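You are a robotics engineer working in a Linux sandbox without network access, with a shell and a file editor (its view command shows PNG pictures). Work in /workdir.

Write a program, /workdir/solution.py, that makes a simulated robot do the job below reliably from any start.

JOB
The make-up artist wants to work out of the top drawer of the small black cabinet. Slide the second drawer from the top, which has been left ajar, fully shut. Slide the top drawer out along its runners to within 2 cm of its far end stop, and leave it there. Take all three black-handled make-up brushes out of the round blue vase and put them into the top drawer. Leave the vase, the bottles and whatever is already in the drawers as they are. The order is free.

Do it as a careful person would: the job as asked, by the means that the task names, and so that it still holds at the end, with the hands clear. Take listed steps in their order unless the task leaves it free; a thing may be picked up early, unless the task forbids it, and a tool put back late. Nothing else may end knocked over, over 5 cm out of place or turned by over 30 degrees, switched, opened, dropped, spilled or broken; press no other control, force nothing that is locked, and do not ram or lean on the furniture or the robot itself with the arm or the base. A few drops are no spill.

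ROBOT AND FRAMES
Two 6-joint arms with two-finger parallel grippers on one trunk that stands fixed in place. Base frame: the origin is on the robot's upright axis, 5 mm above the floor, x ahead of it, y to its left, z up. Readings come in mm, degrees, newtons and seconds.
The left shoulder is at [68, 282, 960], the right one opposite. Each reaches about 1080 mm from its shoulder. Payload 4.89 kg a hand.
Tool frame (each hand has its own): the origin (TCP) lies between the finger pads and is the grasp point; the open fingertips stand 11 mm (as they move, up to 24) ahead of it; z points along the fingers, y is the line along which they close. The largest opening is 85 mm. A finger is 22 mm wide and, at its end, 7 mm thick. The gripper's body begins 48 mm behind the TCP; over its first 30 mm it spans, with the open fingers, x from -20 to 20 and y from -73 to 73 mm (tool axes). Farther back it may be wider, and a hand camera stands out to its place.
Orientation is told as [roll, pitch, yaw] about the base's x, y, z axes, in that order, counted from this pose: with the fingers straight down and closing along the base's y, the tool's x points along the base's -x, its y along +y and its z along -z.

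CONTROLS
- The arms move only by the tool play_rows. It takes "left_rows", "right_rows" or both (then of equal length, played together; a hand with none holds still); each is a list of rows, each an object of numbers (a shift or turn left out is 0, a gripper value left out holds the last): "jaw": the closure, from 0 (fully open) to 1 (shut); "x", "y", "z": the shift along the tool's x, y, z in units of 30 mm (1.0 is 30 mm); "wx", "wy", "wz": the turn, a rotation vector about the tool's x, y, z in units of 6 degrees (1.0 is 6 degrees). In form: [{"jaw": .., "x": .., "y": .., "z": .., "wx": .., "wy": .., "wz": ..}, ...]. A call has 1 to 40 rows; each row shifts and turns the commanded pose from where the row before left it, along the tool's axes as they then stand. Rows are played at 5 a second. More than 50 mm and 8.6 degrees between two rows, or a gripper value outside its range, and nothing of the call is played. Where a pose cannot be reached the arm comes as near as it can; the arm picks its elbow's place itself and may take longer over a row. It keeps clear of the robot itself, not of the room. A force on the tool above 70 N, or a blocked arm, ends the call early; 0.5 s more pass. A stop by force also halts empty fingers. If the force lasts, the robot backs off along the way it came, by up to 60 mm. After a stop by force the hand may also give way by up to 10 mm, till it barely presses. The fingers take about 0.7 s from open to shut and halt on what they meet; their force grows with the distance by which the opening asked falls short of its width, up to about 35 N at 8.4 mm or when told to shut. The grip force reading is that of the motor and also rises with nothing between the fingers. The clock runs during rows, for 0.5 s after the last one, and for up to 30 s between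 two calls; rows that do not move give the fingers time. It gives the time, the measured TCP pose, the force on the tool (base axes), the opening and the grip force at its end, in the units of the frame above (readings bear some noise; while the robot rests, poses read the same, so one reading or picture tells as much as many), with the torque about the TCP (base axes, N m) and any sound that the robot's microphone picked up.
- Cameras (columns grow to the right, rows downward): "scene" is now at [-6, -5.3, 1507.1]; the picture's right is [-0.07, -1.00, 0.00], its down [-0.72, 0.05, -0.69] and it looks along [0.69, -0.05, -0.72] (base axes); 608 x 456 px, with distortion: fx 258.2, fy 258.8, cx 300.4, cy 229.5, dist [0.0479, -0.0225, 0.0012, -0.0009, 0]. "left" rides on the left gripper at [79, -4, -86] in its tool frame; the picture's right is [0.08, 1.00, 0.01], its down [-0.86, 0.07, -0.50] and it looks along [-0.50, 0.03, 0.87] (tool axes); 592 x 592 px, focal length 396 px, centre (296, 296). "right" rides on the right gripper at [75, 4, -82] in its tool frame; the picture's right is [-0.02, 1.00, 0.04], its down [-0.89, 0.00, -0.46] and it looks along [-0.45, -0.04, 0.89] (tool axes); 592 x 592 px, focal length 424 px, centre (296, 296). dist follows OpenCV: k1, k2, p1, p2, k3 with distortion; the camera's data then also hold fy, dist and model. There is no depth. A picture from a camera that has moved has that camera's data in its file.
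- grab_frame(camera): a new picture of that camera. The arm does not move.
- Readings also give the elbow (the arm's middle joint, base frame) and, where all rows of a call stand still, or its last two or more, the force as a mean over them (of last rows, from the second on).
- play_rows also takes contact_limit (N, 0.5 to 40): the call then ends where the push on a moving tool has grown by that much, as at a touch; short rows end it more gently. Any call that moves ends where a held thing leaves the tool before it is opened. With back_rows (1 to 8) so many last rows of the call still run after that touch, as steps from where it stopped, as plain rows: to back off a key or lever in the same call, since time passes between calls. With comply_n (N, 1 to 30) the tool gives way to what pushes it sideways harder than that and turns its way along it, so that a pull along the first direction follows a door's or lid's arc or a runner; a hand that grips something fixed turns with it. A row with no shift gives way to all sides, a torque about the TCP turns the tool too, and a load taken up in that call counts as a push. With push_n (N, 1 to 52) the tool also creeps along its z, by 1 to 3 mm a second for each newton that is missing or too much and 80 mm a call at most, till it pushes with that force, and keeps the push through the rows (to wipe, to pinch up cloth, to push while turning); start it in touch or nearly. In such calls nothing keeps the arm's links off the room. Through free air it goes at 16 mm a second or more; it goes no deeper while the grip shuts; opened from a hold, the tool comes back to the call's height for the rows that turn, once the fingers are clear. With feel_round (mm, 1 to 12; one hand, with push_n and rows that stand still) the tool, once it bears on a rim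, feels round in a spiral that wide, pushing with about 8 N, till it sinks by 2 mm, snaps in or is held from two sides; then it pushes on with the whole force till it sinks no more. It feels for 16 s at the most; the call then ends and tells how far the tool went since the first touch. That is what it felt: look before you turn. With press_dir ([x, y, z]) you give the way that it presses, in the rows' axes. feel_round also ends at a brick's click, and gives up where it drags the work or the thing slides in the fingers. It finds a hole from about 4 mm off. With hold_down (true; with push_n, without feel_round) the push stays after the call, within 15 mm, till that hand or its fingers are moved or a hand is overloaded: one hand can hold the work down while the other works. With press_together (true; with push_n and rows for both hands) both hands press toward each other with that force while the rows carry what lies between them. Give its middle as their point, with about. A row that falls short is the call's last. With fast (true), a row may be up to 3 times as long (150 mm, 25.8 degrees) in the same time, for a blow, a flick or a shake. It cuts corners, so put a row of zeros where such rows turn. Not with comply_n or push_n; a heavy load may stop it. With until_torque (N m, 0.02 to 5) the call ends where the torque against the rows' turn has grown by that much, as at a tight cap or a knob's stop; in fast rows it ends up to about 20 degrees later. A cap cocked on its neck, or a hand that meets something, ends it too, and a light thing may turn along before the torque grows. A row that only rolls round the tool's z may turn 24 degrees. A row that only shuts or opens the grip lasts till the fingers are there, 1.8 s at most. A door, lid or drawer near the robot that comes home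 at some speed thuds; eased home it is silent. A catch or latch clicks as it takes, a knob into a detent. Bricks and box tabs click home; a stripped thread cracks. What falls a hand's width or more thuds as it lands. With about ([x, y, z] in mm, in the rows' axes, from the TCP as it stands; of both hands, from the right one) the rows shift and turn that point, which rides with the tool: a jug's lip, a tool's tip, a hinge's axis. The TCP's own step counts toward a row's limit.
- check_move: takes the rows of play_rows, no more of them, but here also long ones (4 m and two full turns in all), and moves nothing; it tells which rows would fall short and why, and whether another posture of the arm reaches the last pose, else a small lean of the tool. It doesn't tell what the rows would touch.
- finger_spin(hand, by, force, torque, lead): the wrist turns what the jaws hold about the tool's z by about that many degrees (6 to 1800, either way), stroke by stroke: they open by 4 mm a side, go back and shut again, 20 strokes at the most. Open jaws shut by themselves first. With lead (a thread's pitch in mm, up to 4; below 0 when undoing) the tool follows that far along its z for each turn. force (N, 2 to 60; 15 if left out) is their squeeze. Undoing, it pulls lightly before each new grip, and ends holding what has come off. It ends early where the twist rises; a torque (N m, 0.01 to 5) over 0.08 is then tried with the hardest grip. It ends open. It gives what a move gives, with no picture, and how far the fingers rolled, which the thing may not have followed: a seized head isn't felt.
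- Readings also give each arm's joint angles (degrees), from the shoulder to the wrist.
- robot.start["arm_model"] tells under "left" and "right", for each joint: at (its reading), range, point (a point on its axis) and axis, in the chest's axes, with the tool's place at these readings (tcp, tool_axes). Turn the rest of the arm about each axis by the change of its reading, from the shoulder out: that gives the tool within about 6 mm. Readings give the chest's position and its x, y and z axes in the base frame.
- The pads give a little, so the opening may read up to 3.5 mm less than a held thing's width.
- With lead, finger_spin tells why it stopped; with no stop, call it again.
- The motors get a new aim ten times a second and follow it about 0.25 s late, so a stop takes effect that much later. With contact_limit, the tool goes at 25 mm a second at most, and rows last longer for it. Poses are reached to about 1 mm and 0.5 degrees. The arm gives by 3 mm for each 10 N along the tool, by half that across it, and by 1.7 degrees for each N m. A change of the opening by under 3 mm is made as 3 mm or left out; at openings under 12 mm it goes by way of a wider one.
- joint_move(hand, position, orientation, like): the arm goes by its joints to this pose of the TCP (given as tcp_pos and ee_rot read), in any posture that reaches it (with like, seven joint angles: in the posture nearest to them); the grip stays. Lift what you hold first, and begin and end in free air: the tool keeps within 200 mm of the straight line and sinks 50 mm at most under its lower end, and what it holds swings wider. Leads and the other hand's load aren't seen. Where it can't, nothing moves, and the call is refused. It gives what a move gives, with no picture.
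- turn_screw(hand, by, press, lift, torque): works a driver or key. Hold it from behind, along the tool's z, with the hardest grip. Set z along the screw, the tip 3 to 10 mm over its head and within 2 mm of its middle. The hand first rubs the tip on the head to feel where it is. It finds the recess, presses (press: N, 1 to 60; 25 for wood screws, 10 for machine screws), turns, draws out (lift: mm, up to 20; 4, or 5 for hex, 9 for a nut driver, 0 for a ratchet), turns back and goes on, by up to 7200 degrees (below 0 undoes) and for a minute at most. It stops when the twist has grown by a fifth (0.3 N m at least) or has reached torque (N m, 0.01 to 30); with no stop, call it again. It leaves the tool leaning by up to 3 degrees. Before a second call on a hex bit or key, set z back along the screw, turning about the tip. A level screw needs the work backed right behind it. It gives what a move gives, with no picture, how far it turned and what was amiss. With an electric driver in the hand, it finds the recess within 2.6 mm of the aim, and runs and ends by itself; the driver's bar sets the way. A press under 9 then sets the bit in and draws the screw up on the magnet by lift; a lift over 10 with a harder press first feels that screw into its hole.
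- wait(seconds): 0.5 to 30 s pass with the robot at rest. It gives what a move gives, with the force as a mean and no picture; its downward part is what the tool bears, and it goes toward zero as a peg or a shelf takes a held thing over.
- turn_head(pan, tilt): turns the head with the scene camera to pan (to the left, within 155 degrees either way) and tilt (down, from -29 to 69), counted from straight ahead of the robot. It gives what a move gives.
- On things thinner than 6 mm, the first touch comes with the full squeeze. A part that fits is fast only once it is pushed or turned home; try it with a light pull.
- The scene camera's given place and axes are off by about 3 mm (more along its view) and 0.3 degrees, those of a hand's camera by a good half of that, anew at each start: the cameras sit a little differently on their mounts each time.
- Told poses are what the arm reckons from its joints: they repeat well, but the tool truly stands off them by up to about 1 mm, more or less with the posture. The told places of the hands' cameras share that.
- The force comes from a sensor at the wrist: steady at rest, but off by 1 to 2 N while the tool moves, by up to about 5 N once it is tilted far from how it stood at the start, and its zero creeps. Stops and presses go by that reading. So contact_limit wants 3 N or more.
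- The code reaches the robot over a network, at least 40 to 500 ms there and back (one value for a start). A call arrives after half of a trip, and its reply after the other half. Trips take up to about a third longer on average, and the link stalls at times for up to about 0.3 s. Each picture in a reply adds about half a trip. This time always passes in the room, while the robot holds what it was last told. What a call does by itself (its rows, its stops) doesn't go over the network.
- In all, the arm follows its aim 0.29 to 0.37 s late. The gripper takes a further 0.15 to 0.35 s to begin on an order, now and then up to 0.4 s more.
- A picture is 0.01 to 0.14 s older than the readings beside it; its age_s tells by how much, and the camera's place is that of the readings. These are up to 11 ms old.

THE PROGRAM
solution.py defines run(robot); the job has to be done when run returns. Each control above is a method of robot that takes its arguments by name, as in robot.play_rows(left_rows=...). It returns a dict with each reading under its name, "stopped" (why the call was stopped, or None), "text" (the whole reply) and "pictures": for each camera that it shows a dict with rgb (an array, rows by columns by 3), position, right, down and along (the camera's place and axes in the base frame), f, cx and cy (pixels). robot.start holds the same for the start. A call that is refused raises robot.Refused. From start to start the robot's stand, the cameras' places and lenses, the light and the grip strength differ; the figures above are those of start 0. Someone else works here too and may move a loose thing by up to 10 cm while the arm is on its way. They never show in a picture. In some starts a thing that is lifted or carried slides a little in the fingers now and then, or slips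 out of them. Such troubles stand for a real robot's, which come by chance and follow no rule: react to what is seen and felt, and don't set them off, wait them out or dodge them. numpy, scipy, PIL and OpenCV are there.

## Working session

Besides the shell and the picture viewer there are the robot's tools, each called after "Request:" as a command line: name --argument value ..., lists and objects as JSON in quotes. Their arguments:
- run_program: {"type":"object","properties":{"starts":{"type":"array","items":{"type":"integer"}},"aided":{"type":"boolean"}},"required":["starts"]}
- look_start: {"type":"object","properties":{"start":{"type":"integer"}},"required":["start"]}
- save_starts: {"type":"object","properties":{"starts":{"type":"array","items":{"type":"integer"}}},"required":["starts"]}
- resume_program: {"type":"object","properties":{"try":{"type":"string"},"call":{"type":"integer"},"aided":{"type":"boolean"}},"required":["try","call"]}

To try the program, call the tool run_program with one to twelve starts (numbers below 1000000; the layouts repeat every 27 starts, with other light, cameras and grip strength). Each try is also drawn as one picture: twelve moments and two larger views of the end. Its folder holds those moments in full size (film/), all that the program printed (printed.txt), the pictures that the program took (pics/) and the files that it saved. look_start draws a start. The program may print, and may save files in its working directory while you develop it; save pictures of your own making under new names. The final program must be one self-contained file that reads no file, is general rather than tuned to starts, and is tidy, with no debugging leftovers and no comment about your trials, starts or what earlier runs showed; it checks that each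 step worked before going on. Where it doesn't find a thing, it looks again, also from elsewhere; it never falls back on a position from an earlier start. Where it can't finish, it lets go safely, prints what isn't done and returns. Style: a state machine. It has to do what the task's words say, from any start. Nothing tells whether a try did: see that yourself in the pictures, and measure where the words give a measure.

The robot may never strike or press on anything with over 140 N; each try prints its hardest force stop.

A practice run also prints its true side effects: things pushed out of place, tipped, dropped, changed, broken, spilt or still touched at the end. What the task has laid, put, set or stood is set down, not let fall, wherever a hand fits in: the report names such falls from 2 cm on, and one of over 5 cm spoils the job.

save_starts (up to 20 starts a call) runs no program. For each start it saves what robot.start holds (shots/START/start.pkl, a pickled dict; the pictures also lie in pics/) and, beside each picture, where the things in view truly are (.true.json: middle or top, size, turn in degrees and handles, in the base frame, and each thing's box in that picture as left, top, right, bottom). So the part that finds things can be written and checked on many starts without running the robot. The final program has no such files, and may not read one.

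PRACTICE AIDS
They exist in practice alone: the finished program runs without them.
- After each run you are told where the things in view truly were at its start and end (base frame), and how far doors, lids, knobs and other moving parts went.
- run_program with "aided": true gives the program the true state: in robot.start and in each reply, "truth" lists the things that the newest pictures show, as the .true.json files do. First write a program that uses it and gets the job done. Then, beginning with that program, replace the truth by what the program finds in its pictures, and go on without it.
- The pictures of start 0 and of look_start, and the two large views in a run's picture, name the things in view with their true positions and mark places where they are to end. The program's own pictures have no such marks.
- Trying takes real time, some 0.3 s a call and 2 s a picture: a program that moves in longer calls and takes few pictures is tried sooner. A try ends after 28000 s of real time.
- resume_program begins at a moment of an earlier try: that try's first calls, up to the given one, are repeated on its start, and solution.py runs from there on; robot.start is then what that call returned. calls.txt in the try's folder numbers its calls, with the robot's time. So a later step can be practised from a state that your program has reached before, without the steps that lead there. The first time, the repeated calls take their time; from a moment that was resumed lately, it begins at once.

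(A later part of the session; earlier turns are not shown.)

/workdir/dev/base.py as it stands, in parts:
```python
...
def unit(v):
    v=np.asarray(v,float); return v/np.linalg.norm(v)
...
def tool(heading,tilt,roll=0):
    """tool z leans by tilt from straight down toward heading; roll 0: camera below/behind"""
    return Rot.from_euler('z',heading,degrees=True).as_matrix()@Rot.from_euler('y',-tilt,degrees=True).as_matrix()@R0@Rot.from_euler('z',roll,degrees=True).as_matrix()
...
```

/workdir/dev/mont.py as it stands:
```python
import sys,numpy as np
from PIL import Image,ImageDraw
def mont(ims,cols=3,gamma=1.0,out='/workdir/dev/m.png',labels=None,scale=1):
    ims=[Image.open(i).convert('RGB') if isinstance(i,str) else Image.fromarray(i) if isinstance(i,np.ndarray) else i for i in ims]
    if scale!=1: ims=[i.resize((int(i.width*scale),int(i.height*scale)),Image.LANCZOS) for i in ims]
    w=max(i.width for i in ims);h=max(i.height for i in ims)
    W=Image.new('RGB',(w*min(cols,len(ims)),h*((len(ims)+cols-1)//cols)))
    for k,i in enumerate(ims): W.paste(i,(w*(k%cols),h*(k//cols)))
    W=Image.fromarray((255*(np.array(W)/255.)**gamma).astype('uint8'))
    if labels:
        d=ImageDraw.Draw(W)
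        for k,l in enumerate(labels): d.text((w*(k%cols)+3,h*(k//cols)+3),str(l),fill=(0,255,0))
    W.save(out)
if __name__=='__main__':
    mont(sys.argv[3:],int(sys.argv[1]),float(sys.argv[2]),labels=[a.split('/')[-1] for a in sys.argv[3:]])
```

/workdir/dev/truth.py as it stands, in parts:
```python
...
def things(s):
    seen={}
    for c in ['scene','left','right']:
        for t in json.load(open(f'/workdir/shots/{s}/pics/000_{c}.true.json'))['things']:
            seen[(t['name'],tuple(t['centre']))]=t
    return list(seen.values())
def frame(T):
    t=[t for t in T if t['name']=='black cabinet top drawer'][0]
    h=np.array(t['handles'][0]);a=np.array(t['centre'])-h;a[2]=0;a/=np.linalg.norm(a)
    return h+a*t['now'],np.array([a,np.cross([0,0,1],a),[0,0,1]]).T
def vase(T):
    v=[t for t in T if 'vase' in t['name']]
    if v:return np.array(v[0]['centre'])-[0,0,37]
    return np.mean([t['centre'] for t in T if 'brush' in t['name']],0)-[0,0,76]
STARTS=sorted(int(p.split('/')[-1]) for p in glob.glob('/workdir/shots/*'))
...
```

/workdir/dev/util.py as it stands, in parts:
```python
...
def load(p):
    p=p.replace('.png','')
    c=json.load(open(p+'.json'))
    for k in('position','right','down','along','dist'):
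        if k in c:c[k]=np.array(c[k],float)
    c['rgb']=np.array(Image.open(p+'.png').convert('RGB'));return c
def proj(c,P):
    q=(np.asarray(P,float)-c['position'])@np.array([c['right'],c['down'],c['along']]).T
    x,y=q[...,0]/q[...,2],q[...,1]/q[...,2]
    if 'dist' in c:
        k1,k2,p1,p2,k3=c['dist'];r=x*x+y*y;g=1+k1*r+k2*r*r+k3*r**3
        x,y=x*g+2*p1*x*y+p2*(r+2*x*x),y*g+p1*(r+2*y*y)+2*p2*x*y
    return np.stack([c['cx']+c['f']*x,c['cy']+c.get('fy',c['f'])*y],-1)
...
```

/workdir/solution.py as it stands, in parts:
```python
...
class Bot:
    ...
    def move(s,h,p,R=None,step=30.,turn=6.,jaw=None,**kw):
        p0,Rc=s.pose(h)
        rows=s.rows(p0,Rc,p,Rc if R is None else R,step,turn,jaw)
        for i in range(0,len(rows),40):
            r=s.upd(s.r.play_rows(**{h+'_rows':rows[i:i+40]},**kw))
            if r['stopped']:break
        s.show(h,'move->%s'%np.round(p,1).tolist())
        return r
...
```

```bash
cd /workdir
cat > dev/g1.py <<'E'
from util import *
from base import *
from truth import *
import itertools
def hand_points(w):
    h=w/2;tip=23.5
    P=[]
    def box(x,y,z):
        n=[max(2,int(np.ceil(abs(a[1]-a[0])/9))+1) for a in (x,y,z)]
        G=np.stack(np.meshgrid(*[np.linspace(a[0],a[1],k) for a,k in zip((x,y,z),n)],indexing='ij'),-1)
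        m=np.ones(n,bool);m[1:-1,1:-1,1:-1]=False
        P.append(G[m])
    for s in(1,-1):
        box((-11,11),(s*h,s*(h+7)),(tip-37,tip))
        box((-7,7),(s*(h+13),s*(h+13)),(tip-37,tip-6))
        box((-14,14),(s*(h-1),s*(h+29)),(tip-52,tip-40))
        for t in np.linspace(0,1,7):
            P.append([[x,s*((h+31)*(1-t)+67*t),(tip-45)*(1-t)-73*t] for x in(-13,0,13)])
            P.append([[x,s*((h+y)*(1-t)+(8+y)*t),(tip-56)*(1-t)-85*t] for x in(-19,19) for y in (0,12)])
    box((-15,15),(-30,30),(-100,-48))
    box((-54,-35),(-18,18),(-120,-82));box((66,102),(-24,24),(-116,-83))
    P.append([[39*np.cos(a),39*np.sin(a),z] for a in np.arange(0,6.28,.39) for z in range(-280,-100,20)+type(range(0))(0).__class__(0) ] if 0 else [[39*np.cos(a),39*np.sin(a),z] for a in np.arange(0,6.28,.39) for z in range(-282,-100,20)])
    return np.unique(np.vstack(P),axis=0)
def cyl(P,c,r,z1):
    a=np.hypot(P[...,0]-c[0],P[...,1]-c[1])-r;b=P[...,2]-z1
    return np.hypot(np.maximum(a,0),np.maximum(b,0))+np.minimum(np.maximum(a,b),0)
def cap(P,a,b,r):
    t=np.clip((P-a)@(b-a)/((b-a)@(b-a)),0,1);return np.linalg.norm(P-a-t[...,None]*(b-a),axis=-1)-r
for s in range(14):
    T={}
    for k in [k for k in STARTS if k%27==s][::-1]:
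        for t in things(k):T[t['name']]=t
    B=[t for t in things(s) if 'brush' in t['name']];v=vase(things(s))
    bot=[t for t in T.values() if 'bottle' in t['name']]
    if not any('volume' in t['name'] for t in bot):bot.append(dict(centre=v+[86,-10,0],size=[50,50,240],foot_top_z=[v[2],v[2]+240]))
    br=[(np.array(t['centre']),np.array([np.sin(np.radians(t['tilt']))*np.cos(np.radians(t['yaw'])),np.sin(np.radians(t['tilt']))*np.sin(np.radians(t['yaw'])),np.cos(np.radians(t['tilt']))])) for t in B]
    out=[]
    for sg,w,als in((24,22,(45,55,65,80)),(24,22,(35,)),(20,24,(25,)),(54,28,(50,60,70,80))):
        H=hand_points(w)-[0,0,17]
        cand=[(hd,al) for hd in range(-100,121,10) for al in als]
        D=np.zeros((3,4,len(cand)))
        for i,(c,d) in enumerate(br):
            Q=Rot.align_vectors([d],[[0,0,1]])[0].as_matrix()
            P=np.array([H@(Q@tool(hd,al)).T for hd,al in cand])+c+d*sg
            m=np.minimum(cyl(P,v,30,v[2]+74)+8,cyl(P,v,46,v[2]+55))
            for t in bot:
                m=np.minimum(m,np.minimum(cyl(P,t['centre'],t['size'][0]/2,t['foot_top_z'][1]-35),cyl(P,t['centre'],14,t['foot_top_z'][1])))
            D[i,3]=m.min(1)
            for j,(c2,d2) in enumerate(br):
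                D[i,j]=np.minimum(cap(P,c2+d2*47,c2+d2*63,8.5),cap(P,c2,c2+d2*47,5)).min(1)+3
        best=None
        for o in itertools.permutations(range(3)):
            r=[]
            for n,i in enumerate(o):
                m=D[i,[3]+list(o[n+1:])].min(0);k=m.argmax();r.append((round(m[k]),'ABC'[i],*cand[k]))
            key=sorted(x[0] for x in r)
            if best is None or key>best[0]:best=(key,r)
        out.append(' '.join('%s%d@%d/%d'%(x[1],x[0],x[2],x[3]) for x in best[1]))
    print(s,' | '.join(out))
E
python3 dev/g1.py
```

```text
0 B10@-40/80 A7@-90/45 C21@80/80 | B15@-70/35 A7@-90/35 C22@-30/35 | B10@-70/25 A5@-100/25 C20@-50/25 | A9@20/50 B25@-20/60 C33@0/50
1 A8@-70/55 C21@90/80 B21@50/45 | A6@-70/35 C22@70/35 B22@50/35 | A4@30/25 C20@60/25 B19@40/25 | A12@30/50 C26@40/60 B36@0/50
2 A9@-80/45 C22@90/80 B22@40/45 | A9@-80/35 C22@50/35 B22@30/35 | B18@-100/25 A8@120/25 C20@50/25 | A17@10/50 C28@40/50 B29@10/50
3 C22@100/80 A21@90/80 B21@60/80 | C19@80/35 A19@100/35 B15@10/35 | C15@80/25 A17@90/25 B19@20/25 | C23@80/70 A24@90/80 B23@10/50
4 A19@-60/55 C19@90/65 B20@-20/80 | A16@-50/35 C20@60/35 B21@40/35 | C12@70/25 B15@30/25 A19@-90/25 | A20@-60/80 C22@50/60 B36@0/60
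5 A9@-60/55 C21@100/80 B20@60/45 | B9@-40/35 A12@-70/35 C21@-30/35 | A5@40/25 B19@-40/25 C19@70/25 | A14@30/50 C26@40/60 B34@20/50
6 C20@90/80 A8@120/65 B20@60/45 | C15@80/35 A4@120/35 B21@50/35 | A6@-100/25 C19@60/25 B18@50/25 | A8@20/50 C25@40/60 B29@40/50
7 C20@80/65 A5@110/80 B21@50/45 | C13@70/35 A6@120/35 B22@40/35 | A3@-100/25 B20@-50/25 C19@-20/25 | A6@10/50 B24@-20/60 C28@10/50
8 C21@100/80 A6@120/45 B20@50/45 | C20@80/35 B5@30/35 A6@-100/35 | C18@80/25 B12@30/25 A4@-100/25 | A6@10/50 C28@70/80 B29@40/50
9 C19@80/55 A5@120/80 B18@-30/55 | B13@-70/35 A3@-90/35 C22@-30/35 | A1@-100/25 B20@-60/25 C20@60/25 | C18@60/70 A2@120/80 B31@0/50
10 A21@50/80 C21@40/80 B21@70/80 | A19@60/35 B21@-10/35 C22@-20/35 | A14@60/25 B20@-40/25 C20@60/25 | A23@50/60 B27@-30/50 C30@20/70
11 C22@100/80 A21@80/80 B21@50/80 | C21@80/35 A20@80/35 B22@30/35 | C19@80/25 A15@80/25 B19@20/25 | C28@90/80 A21@90/80 B27@-10/50
12 A20@-40/45 B17@0/55 C16@-50/65 | A20@-40/35 C15@30/35 B23@40/35 | A13@-40/25 C19@40/25 B20@40/25 | A21@-50/50 C23@30/50 B37@20/50
13 C22@100/80 A7@120/65 B20@-10/45 | C21@90/35 A5@120/35 B23@50/35 | C18@80/25 B12@30/25 A3@-100/25 | A4@10/50 C37@80/80 B35@50/50
```

```bash
cd /workdir; df -h . | tail -1; cat > dev/t.py <<'E'
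from util import *
from base import *
h=np.array([684.3,126.3,761]);a=unit([1,-0.03,0]);A=np.array([a,np.cross([0,0,1],a),[0,0,1]]).T
def box(im,c,x,y,z,col,S):
    import itertools
    C=np.array(list(itertools.product(x,y,z)),float)
    for i in range(8):
        for j in range(i):
            if (C[i]!=C[j]).sum()==1:
                L=h+np.linspace(C[i],C[j],40)@A.T
                L=L[(L-c['position'])@c['along']>30]
                for p in proj(c,L): cv2.circle(im,tuple(np.clip((p+.5)*S-.5,-1e4,1e4).round().astype(int).tolist()),1,col,-1)
ims=[]
for n in['002_start0/pics/048_left','003_start0/pics/083_right','003_start0/pics/069_right','002_start0/pics/026_left']:
    c=load('/workdir/runs/'+n);S=1.5
    im=cv2.resize((255*(c['rgb']/255.)**.5).astype('u1'),None,fx=S,fy=S,interpolation=cv2.INTER_CUBIC)
    o=0 if '026' in n else -300
    box(im,c,(28,480),(-208,208),(83,101),(255,0,0),S)
    box(im,c,(32+o,50+o),(-200,200),(-115,72),(0,255,0),S)
    if o:box(im,c,(66+o,448+o),(-170,170),(-101,40),(0,128,255),S)
    box(im,c,(0+o,32+o),(-64,64),(0,0.01),(255,0,255),S)
    ims.append(im)
mont(ims,2)
E
python3 dev/t.py
```

```text
/dev/vda        252G  1.5G   80G   2% /
```

View /workdir/dev/m.png

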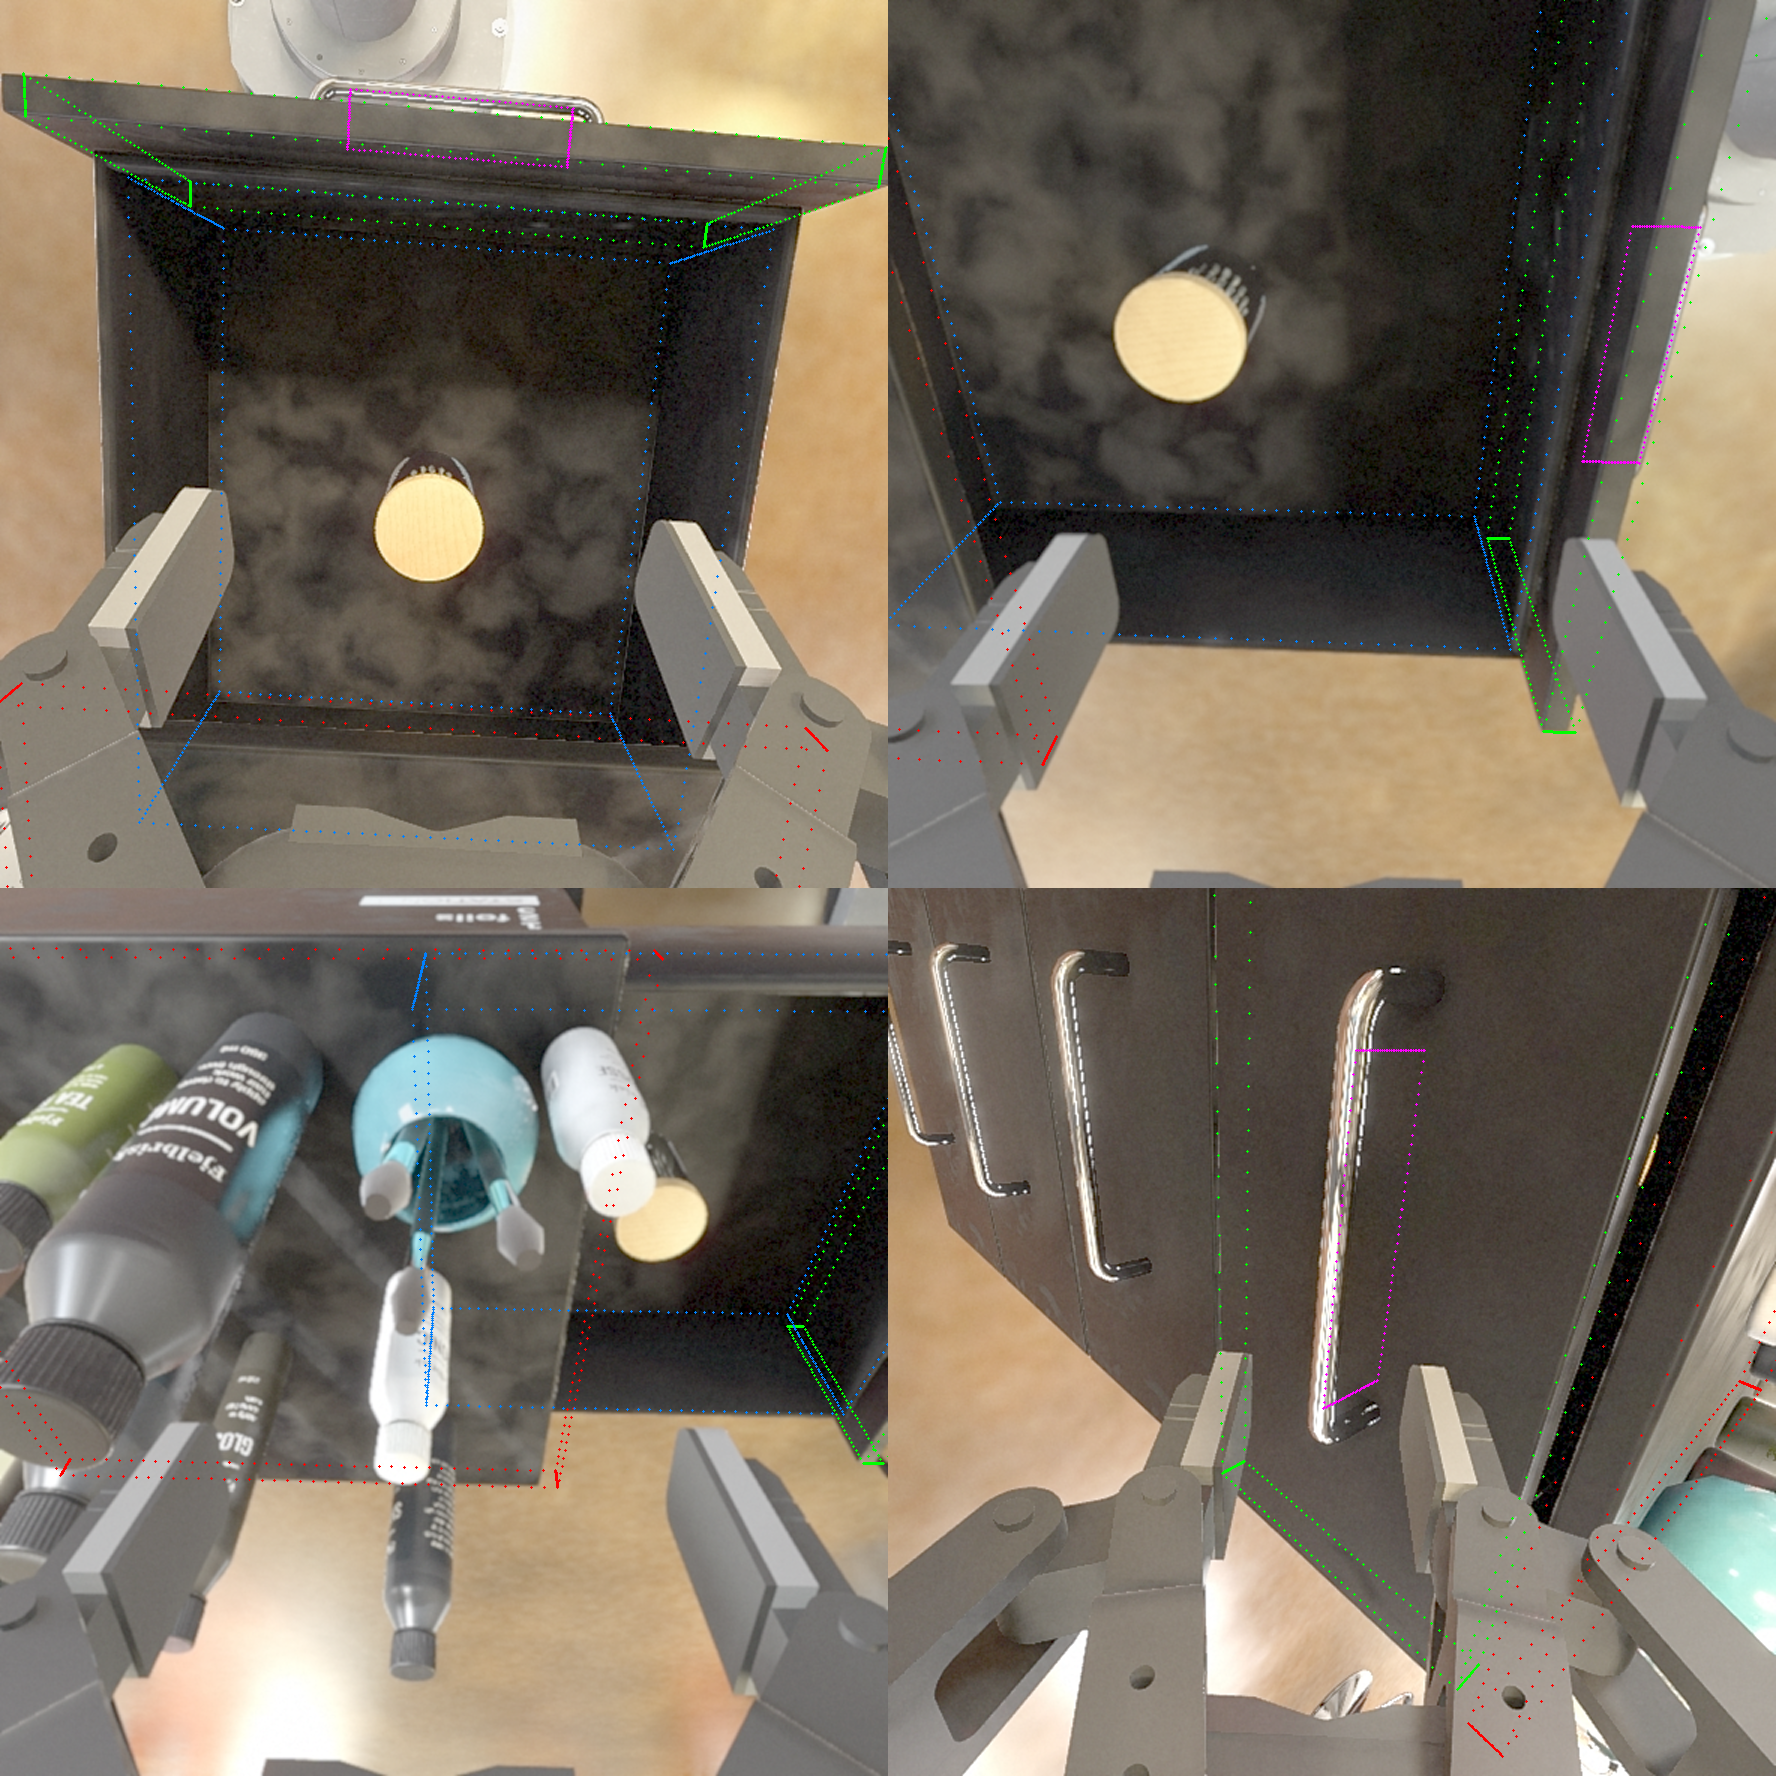

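```bash
mkdir -p /workdir/src && cd /workdir/src && cat > 1_head.py <<'E'
"""Shut the second drawer, open the top one and move three brushes into it.

Lengths are in mm, angles in degrees, forces in N.  The cabinet's frame has its
origin in the middle of the shut top drawer's handle, x into the cabinet, z up.
"""
import itertools
from collections import Counter, namedtuple

import cv2
import numpy as np
from scipy import ndimage
from scipy.spatial.transform import Rotation

UP = np.array([0.0, 0.0, 1.0])
FINGERS_DOWN = np.diag([-1.0, 1.0, -1.0])

# The cabinet's build, in its own frame; a box is its ranges in x, y and z.
BAR_HALF_LENGTH = 80
DRAWER_PITCH = 189
DRAWER_TRAVEL = 300
TOP_Z = 101
DRAWER_FLOOR_Z = -101
CARCASS = ((35, 480), (-215, 215), (-800, TOP_Z))
DRAWER_INSIDE = ((66, 448), (-176, 176))
DRAWER_PARTS = (((-6, 35), (-86, 86), (-6, 6)),
                ((35, 54), (-212, 212), (-116, 74)),
                ((54, 66), (-195, 195), (-116, 48)),
                ((54, 460), (-195, -176), (-116, 48)),
                ((54, 460), (176, 195), (-116, 48)))
HEADROOM = 350          # kept free over the top until its bottles have been seen

# Round things as (place along the axis, radius).
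BRUSH_COUNT = 3
BRUSH_PROFILE = np.array([(-71, 3.0), (0, 4.7), (38, 5.0), (54, 8.3), (70, 4.5)])
VASE_PROFILE = np.array([(0, 30), (12, 41.5), (28, 46), (56, 39), (74, 28)])

PINCH_Z = 17            # where along the tool's z a brush is held
BAR_Z = 12              # where along the tool's z a handle is held
FULL_OPENING = 85
BRUSH_OPENING = 22
RELEASE_OPENING = 30
BAR_OPENING = 34

Pose = namedtuple("Pose", "p R")
Brush = namedtuple("Brush", "centre axis")      # the axis points to the bristles
Solid = namedtuple("Solid", "foot profile")     # an upright round thing


class Setback(Exception):
    """A step did not work."""


# ------------------------------------------------------------------ geometry

def unit(v):
    v = np.asarray(v, float)
    return v / np.linalg.norm(v, axis=-1, keepdims=True)


def length(v):
    return np.linalg.norm(v, axis=-1)


def direction(azimuth, elevation):
    a, e = np.broadcast_arrays(np.radians(azimuth), np.radians(elevation))
    return np.stack([np.cos(a) * np.cos(e), np.sin(a) * np.cos(e), np.sin(e)], -1)


def turn(axis, degrees):
    return Rotation.from_euler(axis, degrees, degrees=True).as_matrix()


def turn_between(a, b):
    """The rotation vector, in a's axes, that turns orientation a into b."""
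    return Rotation.from_matrix(np.swapaxes(a, -1, -2) @ b).as_rotvec()


def tool_axes(heading, tilt, roll=0):
    """Fingers that lean by tilt from straight down toward heading."""
    return turn("z", heading) @ turn("y", -tilt) @ FINGERS_DOWN @ turn("z", roll)


def axes_from(z, y):
    """Right-handed axes with the given z, and y as near as may be to the given one."""
    z = unit(z)
    x = unit(np.cross(y, z))
    return np.stack([x, np.cross(z, x), np.broadcast_to(z, x.shape)], -1)


def lattice(*ranges):
    return np.stack(np.meshgrid(*ranges, indexing="ij"), -1).astype(float)


def shifted(pose, by):
    return Pose(pose.p + by, pose.R)


def backed(pose, by):
    return Pose(pose.p - by * pose.R[..., 2], pose.R)


def placed(pose, points):
    """Points given in a pose's frame (or in each of many), in the base frame."""
    return pose.p[..., None, :] + points @ np.swapaxes(pose.R, -1, -2)


def steps(start, waypoints, step=30.0, swing=6.0):
    """The poses along straight legs from start through the waypoints."""
    poses = []
    for a, b in zip([start, *waypoints], waypoints):
        w = turn_between(a.R, b.R)
        n = int(max(length(b.p - a.p) / step, np.degrees(length(w)) / swing)) + 1
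        poses += [Pose(a.p + (b.p - a.p) * t, a.R @ cv2.Rodrigues(w * t)[0])
                  for t in np.arange(1, n + 1) / n]
    return poses


def stacked(poses):
    return Pose(np.array([pose.p for pose in poses]), np.array([pose.R for pose in poses]))


def brush_points(brush, along=np.linspace(-68, 66, 12)):
    return brush.centre + np.multiply.outer(along, brush.axis)


def bottle_profile(radius, height):
    cap = 0.62 * radius
    return np.array([(0, radius), (height - 44, radius), (height - 24, cap), (height, cap)])


def hand_boxes(opening):
    """The gripper as boxes in the tool's frame: (fingers and palm, what is behind them)."""
    h = opening / 2
    tip = 24 - 13 * (opening / FULL_OPENING) ** 2.5
    finger = [((-11, 11), (h, h + 7), (tip - 38, tip)),
              ((-7, 7), (h + 7, h + 13), (tip - 38, tip - 6)),
              ((-14, 14), (h - 1, h + 29), (tip - 52, tip - 40))]
    for t in np.linspace(0, 1, 5):
        y, z = (1 - t) * (h + 31) + t * 68, (1 - t) * (tip - 45) - t * 71
        finger.append(((-13, 13), (y - 12, y), (z - 10, z)))
        y, z = (1 - t) * h + t * 8, (1 - t) * (tip - 56) - t * 75
        finger.append(((-19, 19), (y, y + 12), (z - 10, z)))
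    front = finger + [(x, (-y[1], -y[0]), z) for x, y, z in finger]
    front.append(((-16, 16), (-30, 30), (-85, -48)))
    return front, [((-54, -36), (-18, 18), (-120, -82)), ((62, 104), (-26, 26), (-118, -80))]


def hand_points(opening):
    """Points on the surface of gripper, camera and wrist, in the tool's frame."""
    front, back = hand_boxes(opening)
    parts = []
    for box, pitch in [(box, 14) for box in front] + [(box, 22) for box in back]:
        ticks = [np.linspace(a, b, int(np.ceil((b - a) / pitch)) + 1) for a, b in box]
        parts.append(lattice(*ticks).reshape(-1, 3))
    ring = 39 * direction(np.arange(0, 360, 30), 0)
    return np.vstack(parts + [ring + z * UP for z in range(-202, -100, 20)])


class Cabinet:
    """Where the cabinet stands and how far its two upper drawers are out."""

    def __init__(self, origin, yaw, out):
        self.origin, self.yaw, self.out = np.array(origin, float), yaw, list(out)

    @property
    def axes(self):
        return turn("z", self.yaw)

    @property
    def top_z(self):
        return self.origin[2] + TOP_Z

    @property
    def floor_z(self):
        return self.origin[2] + DRAWER_FLOOR_Z

    def to_base(self, points):
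        return self.origin + np.asarray(points, float) @ self.axes.T

    def to_local(self, points):
        return (points - self.origin) @ self.axes

    def drawer_shift(self, level):
        return np.array([-self.out[level], 0, -DRAWER_PITCH * level])

    def handle(self, level):
        return self.to_base(self.drawer_shift(level))

    def boxes(self):
        return [np.array(CARCASS)] + [np.array(part) + self.drawer_shift(level)[:, None]
                                      for level in (0, 1) for part in DRAWER_PARTS]

    def in_top_drawer(self, point):
        x, y, z = self.to_local(point) - self.drawer_shift(0)
        return (DRAWER_INSIDE[0][0] < x < DRAWER_INSIDE[0][1]
                and abs(y) < DRAWER_INSIDE[1][1] and DRAWER_FLOOR_Z - 10 < z < 30)


def solid_distance(solid, points):
    """How far points are from an upright round thing; below 0 inside it."""
    r = np.hypot(points[..., 0] - solid.foot[0], points[..., 1] - solid.foot[1])
    z = points[..., 2] - solid.foot[2]
    outline = np.vstack([solid.profile, (solid.profile[-1, 0], 0)])
    gap = np.full(r.shape, np.inf)
    for (z0, r0), (dz, dr) in zip(outline, np.diff(outline, axis=0)):
        t = np.clip(((z - z0) * dz + (r - r0) * dr) / (dz * dz + dr * dr), 0, 1)
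        gap = np.minimum(gap, np.hypot(z - z0 - t * dz, r - r0 - t * dr))
    return np.where(r < np.interp(z, *solid.profile.T, left=0, right=0), -gap, gap)


def brush_distance(brush, points):
    offset = points - brush.centre
    s = np.clip(offset @ brush.axis, -68, 66)
    return length(offset - s[..., None] * brush.axis) - np.interp(s, *BRUSH_PROFILE.T)


class Obstacles:
    """Everything that hand and arm have to keep off."""

    def __init__(self, cabinet, solids=(), brushes=(), boxes=()):
        self.cabinet, self.solids, self.brushes = cabinet, list(solids), list(brushes)
        self.boxes = cabinet.boxes() + [np.array(box) for box in boxes]

    def distance(self, points):
        local = np.moveaxis(self.cabinet.to_local(points), -1, 0).astype(np.float32, order="C")
        gap = np.full(points.shape[:-1], np.inf)
        for box in self.boxes:
            out = np.array([np.maximum(float(a) - v, v - float(b)) for v, (a, b) in zip(local, box)])
            gap = np.minimum(gap, np.sqrt((np.maximum(out, 0) ** 2).sum(0)) + np.minimum(out.max(0), 0))
        for solid in self.solids:
            gap = np.minimum(gap, solid_distance(solid, points))
        for brush in self.brushes:
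            gap = np.minimum(gap, brush_distance(brush, points))
        return gap

    def clearance(self, poses, points):
        """The least distance of points that ride with the tool, at each of the poses."""
        return np.concatenate([
            self.distance(placed(Pose(poses.p[i:i + 100], poses.R[i:i + 100]), points)).min(-1)
            for i in range(0, len(poses.p), 100)])


E
cat > 3_arm.py <<'E'
# ----------------------------------------------------------------- the robot

class Rig:
    """The robot together with its newest readings."""

    def __init__(self, robot):
        self.robot, self.readings = robot, dict(robot.start)

    def call(self, control, **arguments):
        try:
            reply = getattr(self.robot, control)(**arguments)
        except self.robot.Refused as refusal:
            raise Setback(f"{control} was refused: {refusal}") from refusal
        self.readings.update(reply)
        return reply

    def picture(self, camera):
        return self.call("grab_frame", camera=camera)["pictures"][camera]


class Arm:
    """One arm: its readings, its kinematics, and moves along straight legs."""

    def __init__(self, rig, side):
        self.rig, self.side = rig, side
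        self.sign = 1 if side == "left" else -1
        model = rig.readings["arm_model"][side]
        chest, axes = np.array(rig.readings["chest position"]), np.array(rig.readings["chest axes"])
        self.used = length(np.array(model["axis"])) > 0.5
        self.zero, self.limits = np.array(model["at"])[self.used], np.array(model["range"])[self.used]
        self.pivots = chest + np.array(model["point"])[self.used] @ axes
        self.hinges = unit(np.array(model["axis"])[self.used] @ axes)
        self.tool = Pose(chest + np.array(model["tcp"]) @ axes, (np.array(model["tool_axes"]) @ axes).T)
        picture, (p, R) = rig.picture(side), self.pose
        self.camera = Pose(R.T @ (picture["position"] - p),
                           R.T @ axes_from(picture["along"], picture["down"]))

    def reading(self, name):
        return np.array(self.rig.readings[f"{self.side}_{name}"], float)

    @property
    def pose(self):
        return Pose(self.reading("tcp_pos"), turn("xyz", self.reading("ee_rot")) @ FINGERS_DOWN)

    @property
    def joints(self):
        return self.reading("joint angles")[self.used]

    @property
    def opening(self):
        return float(self.reading("opening"))

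    @property
    def rest(self):
        return Pose(np.array([400.0, self.sign * 440.0, 1150.0]), FINGERS_DOWN)

    def forward(self, joints):
        """Tool poses, joint places and joint axes for rows of joint angles."""
        R, t = np.tile(np.eye(3), (len(joints), 1, 1)), np.zeros((len(joints), 3))
        vectors = np.radians(joints - self.zero)[..., None] * self.hinges
        turns = Rotation.from_rotvec(vectors.reshape(-1, 3)).as_matrix().reshape(-1, 6, 3, 3)
        places, axes = [], []
        for i, (pivot, hinge) in enumerate(zip(self.pivots, self.hinges)):
            places.append(R @ pivot + t)
            axes.append(R @ hinge)
            R = R @ turns[:, i]
            t = places[-1] - R @ pivot
        return Pose(R @ self.tool.p + t, R @ self.tool.R), np.stack(places, 1), np.stack(axes, 1)

    def solve(self, joints, goals, rounds):
        """Joint angles near the given ones for the goals, and which of them are sound."""
        for _ in range(rounds):
            tool, places, axes = self.forward(joints)
            twist = Rotation.from_matrix(goals.R @ np.swapaxes(tool.R, 1, 2)).as_rotvec()
            error = np.hstack([(goals.p - tool.p) / 300, twist])
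            jacobian = np.dstack([np.cross(axes, tool.p[:, None] - places) / 300, axes])
            normal = jacobian @ np.swapaxes(jacobian, 1, 2) + 1e-3 * np.eye(6)
            change = np.linalg.solve(normal, jacobian @ error[..., None])[..., 0]
            joints = joints + np.degrees(np.clip(change, -0.3, 0.3))
        within = ((joints > self.limits[:, 0] + 3) & (joints < self.limits[:, 1] - 3)).all(1)
        bent = (joints[:, 2] > 14) & (np.abs(np.sin(np.radians(joints[:, 4]))) > 0.25)
        return joints, within & bent & (length(error) < 0.02)

    def reaches(self, goals):
        """Which of many poses the arm can take without changing its posture."""
        start, joints = self.pose, np.tile(self.joints, (len(goals.p), 1))
        w = turn_between(start.R, goals.R)
        for t in np.linspace(0.05, 1, 20):
            on_way = Pose(start.p + t * (goals.p - start.p),
                          start.R @ Rotation.from_rotvec(t * w).as_matrix())
            joints, _ = self.solve(joints, on_way, 1)
        return self.solve(joints, goals, 5)[1]

    def trace(self, start, joints, waypoints, obstacles):
        """The joint angles after the legs, or None where the arm can't follow or would touch."""
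        track = [joints[None]]
        for pose in steps(start, waypoints):
            angles, sound = self.solve(track[-1], pose, 3)
            if not sound[0]:
                return None
            track.append(angles)
        places = self.forward(np.vstack(track[1:]))[1]
        elbow, wrist, second_wrist, flange = (places[:, i] for i in range(2, 6))
        tool = stacked(steps(start, waypoints))
        last_wrist = flange - 100 * tool.R[..., 2]
        links = np.concatenate([np.linspace(elbow, wrist, 8), np.linspace(wrist, second_wrist, 3),
                                np.linspace(second_wrist, last_wrist, 3)])
        if obstacles and obstacles.distance(links).min() < 66:
            return None
        return track[-1][0]

    def route(self, start, joints, goal, obstacles, points):
        """Waypoints that take the points riding with the tool clear to the goal, and the joints there."""
        options = [[goal]]
        lowest = max(start.p[2], goal.p[2])
        for rise in (0, 40, 80, 130, 190):
            first, last = (shifted(pose, (lowest + rise - pose.p[2]) * UP) for pose in (start, goal))
            hub = Pose(np.array([480.0, (start.p[1] + goal.p[1]) / 2, lowest + rise]), tool_axes(0, 25))
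            options += [[first, last, goal], [first, Pose(last.p, start.R), last, goal],
                        [first, Pose(first.p, goal.R), last, goal], [first, hub, last, goal]]
        need = min(22, obstacles.clearance(stacked([start, goal]), points).min() - 1.5) if obstacles else 0
        for waypoints in options:
            swept = stacked(steps(start, waypoints, 15, 4))
            if obstacles and obstacles.clearance(swept, points).min() < need:
                continue
            end = self.trace(start, joints, waypoints, obstacles)
            if end is not None:
                return waypoints, end
        return None, None

    def rows(self, waypoints, step, swing):
        poses = [self.pose] + steps(self.pose, waypoints, step, swing)
        moves = [np.r_[a.R.T @ (b.p - a.p) / 30, np.degrees(turn_between(a.R, b.R)) / 6]
                 for a, b in zip(poses, poses[1:])]
        return [dict(zip(("x", "y", "z", "wx", "wy", "wz"), move.tolist())) for move in moves]

    def play(self, waypoints, step=36.0, swing=7.5, **options):
        """Follow the legs; returns why the arm was stopped, or None."""
        rows = self.rows(waypoints, step, swing)
        for i in range(0, len(rows), 40):
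            stopped = self.rig.call("play_rows", **{f"{self.side}_rows": rows[i:i + 40]}, **options)["stopped"]
            if stopped:
                return stopped
        return None

    def follow(self, waypoints, step=36.0, swing=7.5):
        """Follow the legs through free air and make sure that the hand arrives."""
        stopped = self.play(waypoints, step, swing)
        goal, now = waypoints[-1], self.pose
        if stopped or length(now.p - goal.p) > 12 or np.degrees(length(turn_between(now.R, goal.R))) > 4:
            raise Setback(f"the {self.side} hand did not arrive: {stopped or 'it fell short'}")

    def travel(self, goal, obstacles):
        if length(self.pose.p - goal.p) < 8 and length(turn_between(self.pose.R, goal.R)) < 0.03:
            return
        waypoints, _ = self.route(self.pose, self.joints, goal, obstacles, hand_points(self.opening))
        if waypoints is None:
            raise Setback(f"the {self.side} hand has no clear way")
        self.follow(waypoints)

    def grip(self, opening):
        self.rig.call("play_rows", **{f"{self.side}_rows": [{"jaw": 1 - opening / FULL_OPENING}]})

    def look(self):
        self.rig.call("wait", seconds=0.5)
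        fingers = [placed(self.pose, lattice(*box).reshape(-1, 3)) for box in hand_boxes(self.opening)[0]]
        return View(self.rig.picture(self.side), fingers)

    def look_from(self, eye, target, obstacles):
        """A view of target, clear of the fingers, with the camera at eye; None if it can't get there."""
        sight = axes_from(self.camera.R @ (0, -0.25, 1), (0, 1, 0))
        R = axes_from(target - eye, np.cross(UP, target - eye)) @ turn("z", np.arange(-180, 180, 20)) @ sight.T
        poses, points = Pose(eye - R @ self.camera.p, R), hand_points(self.opening)
        usable = self.reaches(poses)
        if obstacles:
            usable &= obstacles.clearance(poses, points) > 25
        effort = length(turn_between(self.pose.R, R)) + length(turn_between(FINGERS_DOWN, R))
        for i in [i for i in np.argsort(effort) if usable[i]][:3]:
            waypoints, _ = self.route(self.pose, self.joints, Pose(poses.p[i], R[i]), obstacles, points)
            if waypoints:
                self.follow(waypoints)
                return self.look()
        return None


# ------------------------------------------------------------------ planning

Pick = namedtuple("Pick", "arm brush way grasp lift")
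STANDOFF = 70


def held_as(brush, pose):
    """A brush in the frame of the tool at that pose."""
    return Brush(pose.R.T @ (brush.centre - pose.p), pose.R.T @ brush.axis)


def grasp_options(brush, obstacles):
    """Pinches of the brush's ferrule that touch nothing else, as (merit, pose)."""
    across = axes_from(brush.axis, np.cross(UP, brush.axis) + (0, 1e-3, 0))
    poses, merits = [], []
    for around, slant, along in itertools.product(range(0, 360, 10), (42, 50, 60, 75, 90), (22, 27)):
        R = across @ tool_axes(around, slant)
        if R[2, 2] < -0.25:
            poses.append(backed(Pose(brush.centre + along * brush.axis, R), PINCH_Z))
            merits.append(0.06 * min(slant, 65) - 0.2 * along)
    poses, points = stacked(poses), hand_points(BRUSH_OPENING)
    gaps = np.min([obstacles.clearance(backed(poses, by), points) for by in (0, 20, 45, STANDOFF)], 0)
    merits = np.array(merits) + np.minimum(gaps, 12 + 0.2 * (gaps - 12))
    return [(merits[i], Pose(poses.p[i], poses.R[i])) for i in np.flatnonzero(gaps > 0)]


def laying_options(held, cabinet, obstacles):
    """Poses, the roomiest first, that hold the brush level just over the top drawer's floor."""
    side = np.sign(held.axis[0])
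    headings = cabinet.yaw + np.arange(0, 360, 15)
    level = axes_from(direction(headings, 3), side * direction(headings + 90, 0) * -1)
    R = level @ axes_from(held.axis, (0, 1, 0)).T
    spots = lattice(np.arange(100, 330, 15) - cabinet.out[0], np.arange(-120, 121, 20), [0]).reshape(-1, 3)
    points = np.vstack([hand_points(RELEASE_OPENING), brush_points(held)])
    p = cabinet.to_base(spots)[:, None] - R @ held.centre
    p[..., 2] = cabinet.floor_z - (points @ R[0].T)[:, 2].min()
    poses = Pose(p.reshape(-1, 3), np.tile(R, (len(spots), 1, 1)))
    rough = np.flatnonzero(obstacles.clearance(poses, np.vstack([points[::12], brush_points(held)])) > 8)
    if not len(rough):
        return Pose(poses.p[rough], poses.R[rough])
    gaps = obstacles.clearance(Pose(poses.p[rough], poses.R[rough]), points)
    best = rough[[i for i in np.argsort(-gaps) if gaps[i] > 8]]
    return Pose(poses.p[best], poses.R[best])


def plan_carry(arm, start, joints, held, cabinet, obstacles):
    """Waypoints that bring the held brush to just over a free place in the top drawer."""
    options = laying_options(held, cabinet, obstacles)
    if not len(options.p):
        return None
    points = np.vstack([hand_points(10), brush_points(held)])
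    natural = length(turn_between(start.R, options.R)) < np.radians(135)
    for i in np.flatnonzero(arm.reaches(options) & natural)[:40:5]:
        over = Pose(options.p[i] + 25 * UP, options.R[i])
        waypoints, _ = arm.route(start, joints, over, obstacles, points)
        if waypoints:
            return waypoints
    return None


def plan_pick(arms, brushes, vase, cabinet, obstacles_without):
    """The roomiest grasp of any of the brushes that one of the arms can see through."""
    options = [(merit, brush, pose) for brush in brushes
               for merit, pose in grasp_options(brush, obstacles_without(brush))]
    if not options:
        return None
    poses = stacked([pose for _, _, pose in options])
    ranked = [(options[i][0] - 2 * rank, arm, *options[i][1:]) for rank, arm in enumerate(arms)
              for i in np.flatnonzero(arm.reaches(poses) & arm.reaches(shifted(poses, 130 * UP)))]
    for _, arm, brush, grasp in sorted(ranked, key=lambda option: -option[0])[:40]:
        obstacles, held = obstacles_without(brush), held_as(brush, grasp)
        lift = shifted(grasp, 95 * UP)
        way, joints = arm.route(arm.pose, arm.joints, backed(grasp, STANDOFF),
                                obstacles_without(None), hand_points(BRUSH_OPENING))
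        if way:
            joints = arm.trace(way[-1], joints, [grasp, lift], obstacles)
        if joints is not None and plan_carry(arm, lift, joints, held, cabinet, obstacles):
            return Pick(arm, brush, way, grasp, lift)
    return None


E
cat > ../dev/aided.py <<'E'
import pickle, time, json
class View:
    def __init__(s,picture,fingers=()):
        s.picture,s.fingers=picture,fingers
class Spy:
    def __init__(s,robot):
        s.r=robot;s.start=robot.start;s.Refused=robot.Refused;s.T={};s.B=[];s.note(robot.start)
    def note(s,r):
        for t in r.get('truth') or []:
            if 'brush' not in t['name']: s.T[t['name']]=t
            elif all(length(np.array(t['centre'])-b['centre'])>4 for b in s.B): s.B.append(t)
    def __getattr__(s,n):
        def f(**k):
            r=getattr(s.r,n)(**k)
            if n=='grab_frame': s.note(r)
            if r.get('stopped'): print('   STOP',r['time_s'],r['stopped'][:150])
            return r
        return f
def tb(t):
    return Brush(np.array(t['centre']),direction(t['yaw'],90-t['tilt']))
def run(robot):
    spy=Spy(robot);rig=Rig(spy);L,R=Arm(rig,'left'),Arm(rig,'right');sets=[]
    def save(tag,views,**k):
        views=[v for v in views if v]
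        print(tag,'t',rig.readings['time_s'],len(views),'views',[(b['centre'],b['yaw'],b['tilt']) for b in spy.B])
        pickle.dump(dict(views=[({**v.picture,'rgb':cv2.imencode('.png',v.picture['rgb'])[1]},v.fingers) for v in views],T=dict(spy.T),B=list(spy.B),**k),open('set%02d_%s.pkl'%(len(sets),tag),'wb'));sets.append(tag)
    rig.call('turn_head',pan=5,tilt=48)
    for a in (L,R): a.travel(a.rest,None)
    vs=[View(rig.picture('scene'))]
    aim=np.array([680.,80,720])
    vs+=[L.look_from(np.array([330.,300,1180]),aim,None),R.look_from(np.array([290.,-130,950]),aim,None)]
    save('cabinet',vs)
    R.travel(R.rest,None)
    t=spy.T['black cabinet top drawer'];t2=spy.T['black cabinet second drawer']
    a=np.array(t['centre'])-t2['handles'][0]
    cab=Cabinet(t['handles'][0],np.degrees(np.arctan2(a[1],a[0])),[0,t2['now']])
    keep=[(CARCASS[0],CARCASS[1],(TOP_Z,TOP_Z+HEADROOM))]
    for level in (1,0):
        ob=Obstacles(cab,boxes=keep);h=cab.handle(level)
        save('handle%d'%level,[L.look_from(h+d*direction(cab.yaw+az,el),h,ob) for az,el,d in((170,55,300),(160,18,280))],level=level)
        g=backed(Pose(h,tool_axes(cab.yaw,45,90)),BAR_Z)
        L.grip(BAR_OPENING);L.travel(backed(g,35),ob)
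        L.play([g],10,contact_limit=8);L.grip(0);print('grip',L.opening,L.reading('force'))
        p0=L.pose
        ax=direction(cab.yaw+2,0)
        L.play([shifted(p0,ax*(cab.out[1]+20 if level else -320))],10,contact_limit=20,comply_n=6)
        print('slid',(L.pose.p-p0.p)@cab.axes,np.degrees(turn_between(p0.R,L.pose.R)),L.opening,L.reading('force'),rig.readings['time_s'])
        cab.out[level]=0 if level else 300
        L.grip(BAR_OPENING);L.follow([backed(L.pose,30)]);L.follow([shifted(L.pose,40*UP-cab.axes[:,0]*(50 if level else 10))])
        if level==0:L.follow([shifted(L.pose,120*UP)])
        L.grip(85)
    ob=Obstacles(cab,boxes=keep)
    def drawer_views(ob):
        m=cab.to_base((-100,0,-70))
        return [R.look_from(m+d*direction(cab.yaw+az,el),m,ob) for az,el,d in((130,68,400),(250,68,400))]
    L.travel(L.rest,ob)
    save('drawer',[View(rig.picture('scene'))]+drawer_views(ob))
    def vase():
        return Solid(np.array(spy.T['globe vase']['centre'])-37*UP,VASE_PROFILE)
    def solids():
        return [vase()]+[Solid(np.r_[t['centre'][:2],t['foot_top_z'][0]],bottle_profile(t['size'][0]/2,t['size'][2]) if 'bottle' in n else np.array([(0,max(t['size'][:2])/2),(t['size'][2],max(t['size'][:2])/2)])) for n,t in spy.T.items() if 'foot_top_z' in t and 'vase' not in n and t['centre'][2]>cab.floor_z]
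    m=cab.to_base((150,-60,TOP_Z+100))
    save('top',[R.look_from(m+d*direction(cab.yaw+az,el),m,ob) for az,el,d in((150,40,450),(195,30,450),(230,45,450),(262,30,450))])
    print({n:(t['centre'],t['size']) for n,t in spy.T.items() if 'foot_top_z' in t and 'bottle' not in n})
    lying=[]
    for n in range(5):
        spy.B=[]
        m=vase().foot+95*UP;ob=Obstacles(cab,solids()+[Solid(vase().foot,np.array([(0,60),(160,60)]))])
        save('vase',[R.look_from(m+d*direction(cab.yaw+az,el),m,ob) for az,el,d in((265,52,290),(220,62,290),(180,55,290),(140,55,310))])
        B=[tb(b) for b in spy.B if b['centre'][2]>cab.top_z+40]
        if not B:break
        ow=lambda b:Obstacles(cab,solids(),[x for x in B+lying if x is not b])
        t0=time.time();pk=plan_pick([R,L],B,vase(),cab,ow)
        if not pk:print('NO PICK');break
        A=pk.arm;held=held_as(pk.brush,pk.grasp);z=pk.grasp.R[:,2]
        print('pick',A.side,pk.brush.centre,'heading %.0f tilt %.0f'%(np.degrees(np.arctan2(z[1],z[0])),np.degrees(np.arccos(-z[2]))),'held',held.centre.round(),held.axis.round(2),'gap',ow(pk.brush).clearance(stacked([pk.grasp]),hand_points(BRUSH_OPENING)),'plan s',round(time.time()-t0,1))
        if A is L:R.travel(R.rest,ow(None))
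        A.grip(BRUSH_OPENING);A.follow(pk.way);A.follow(pk.way[-1:]);spy.B=[]
        save('near',[A.look()],pose=tuple(A.pose),brush=tuple(pk.brush),opening=A.opening)
        A.play([pk.grasp],8,contact_limit=5);print('at',(A.pose.p-pk.grasp.p).round(1),A.reading('force'))
        A.grip(0);print('grip',A.opening,A.reading('force'));v1=A.look()
        try:
            A.follow([pk.lift],12);print('lift',A.opening,A.reading('force'));spy.B=[]
            save('held',[v1,A.look(),View(rig.picture('scene'))],pose=tuple(A.pose),held=tuple(held))
            w=plan_carry(A,A.pose,A.joints,held,cab,ow(pk.brush))
            A.follow(w,25,6);spy.B=[]
            save('over',[A.look(),View(rig.picture('scene'))],pose=tuple(A.pose),held=tuple(held))
            print('expect',placed(A.pose,held.centre[None]).round(),A.opening)
            A.play([shifted(A.pose,-35*UP)],4,contact_limit=4);print('touch',(A.pose.p-w[-1].p).round(1),A.reading('force'),A.opening)
            A.follow([shifted(A.pose,1.5*UP)]);A.grip(RELEASE_OPENING);A.follow([shifted(A.pose,60*UP)],15);spy.B=[]
            save('laid',[A.look()])
            A.follow([shifted(A.pose,170*UP)])
        except Setback as e:
            print('SETBACK',e,A.opening);spy.B=[];save('lost',[A.look(),View(rig.picture('scene'))]);A.follow([shifted(A.pose,60*UP)])
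        A.grip(85)
        if A is L:L.travel(L.rest,ow(pk.brush))
        spy.B=[];save('drawer',drawer_views(ow(pk.brush)))
        lying=[tb(b) for b in spy.B if b['centre'][2]<cab.top_z-40]
    R.travel(R.rest,ob)
E
cd ..; cat src/1_head.py src/3_arm.py dev/aided.py > solution.py
cat > dev/t.py <<'E'
exec(open('/workdir/src/1_head.py').read()+open('/workdir/src/3_arm.py').read())
import pickle,time
from truth import *
d=pickle.load(open('/workdir/shots/0/start.pkl','rb'))
class Fake:
    start=d;Refused=KeyError
    def grab_frame(s,camera):return d
rig=Rig(Fake());L,R=Arm(rig,'left'),Arm(rig,'right')
T=things(0);cab=Cabinet([684,126,761],-1.6,[300,0])
print(len(hand_points(22)))
B=[Brush(np.array(t['centre']),direction(t['yaw'],90-t['tilt'])) for t in T if 'brush' in t['name']]
V=Solid(vase(T),VASE_PROFILE)
S=[V]+[Solid(np.r_[t['centre'][:2],t['foot_top_z'][0]],bottle_profile(t['size'][0]/2,t['size'][2])) for t in T if 'bottle' in t['name']]+[Solid(np.array([642,128,660.]),np.array([(0,35),(101,35)]))]
ow=lambda b:Obstacles(cab,S,[x for x in B if x is not b])
while B:
    t0=time.time();pk=plan_pick([R,L],B,V,cab,ow);print(time.time()-t0,pk.arm.side,pk.brush,pk.grasp.R[:,2],ow(pk.brush).clearance(stacked([pk.grasp]),hand_points(22)))
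    o=laying_options(held_as(pk.brush,pk.grasp),cab,ow(pk.brush));print(len(o.p),o.p[0],o.R[0][:,2])
    B=[b for b in B if b is not pk.brush]
E
python3 dev/t.py
```

```text
630
2.129786968231201 right Brush(centre=array([818., -33., 938.]), axis=array([ 0.09194987, -0.12655814,  0.98768834])) [ 0.30539991  0.85186397 -0.4255099 ] [15.80878542]
212 [543.08623812  95.24171502 685.52085623] [ 0.01267616  0.4538135  -0.89100652]
2.356872081756592 right Brush(centre=array([783., -17., 938.]), axis=array([-0.1555775 , -0.01635185,  0.98768834])) [-0.29873537  0.78668396 -0.54026431] [7.05935316]
227 [587.11549795  48.67502622 685.52085623] [ 0.4538135  -0.01267616 -0.89100652]
0.6486642360687256 right Brush(centre=array([814.,   5., 938.]), axis=array([0.06362763, 0.14290999, 0.98768834])) [ 0.68413356 -0.55810604 -0.46955183] [14.6944322]
212 [543.08623812  95.24171502 685.52085623] [ 0.01267616  0.4538135  -0.89100652]
```

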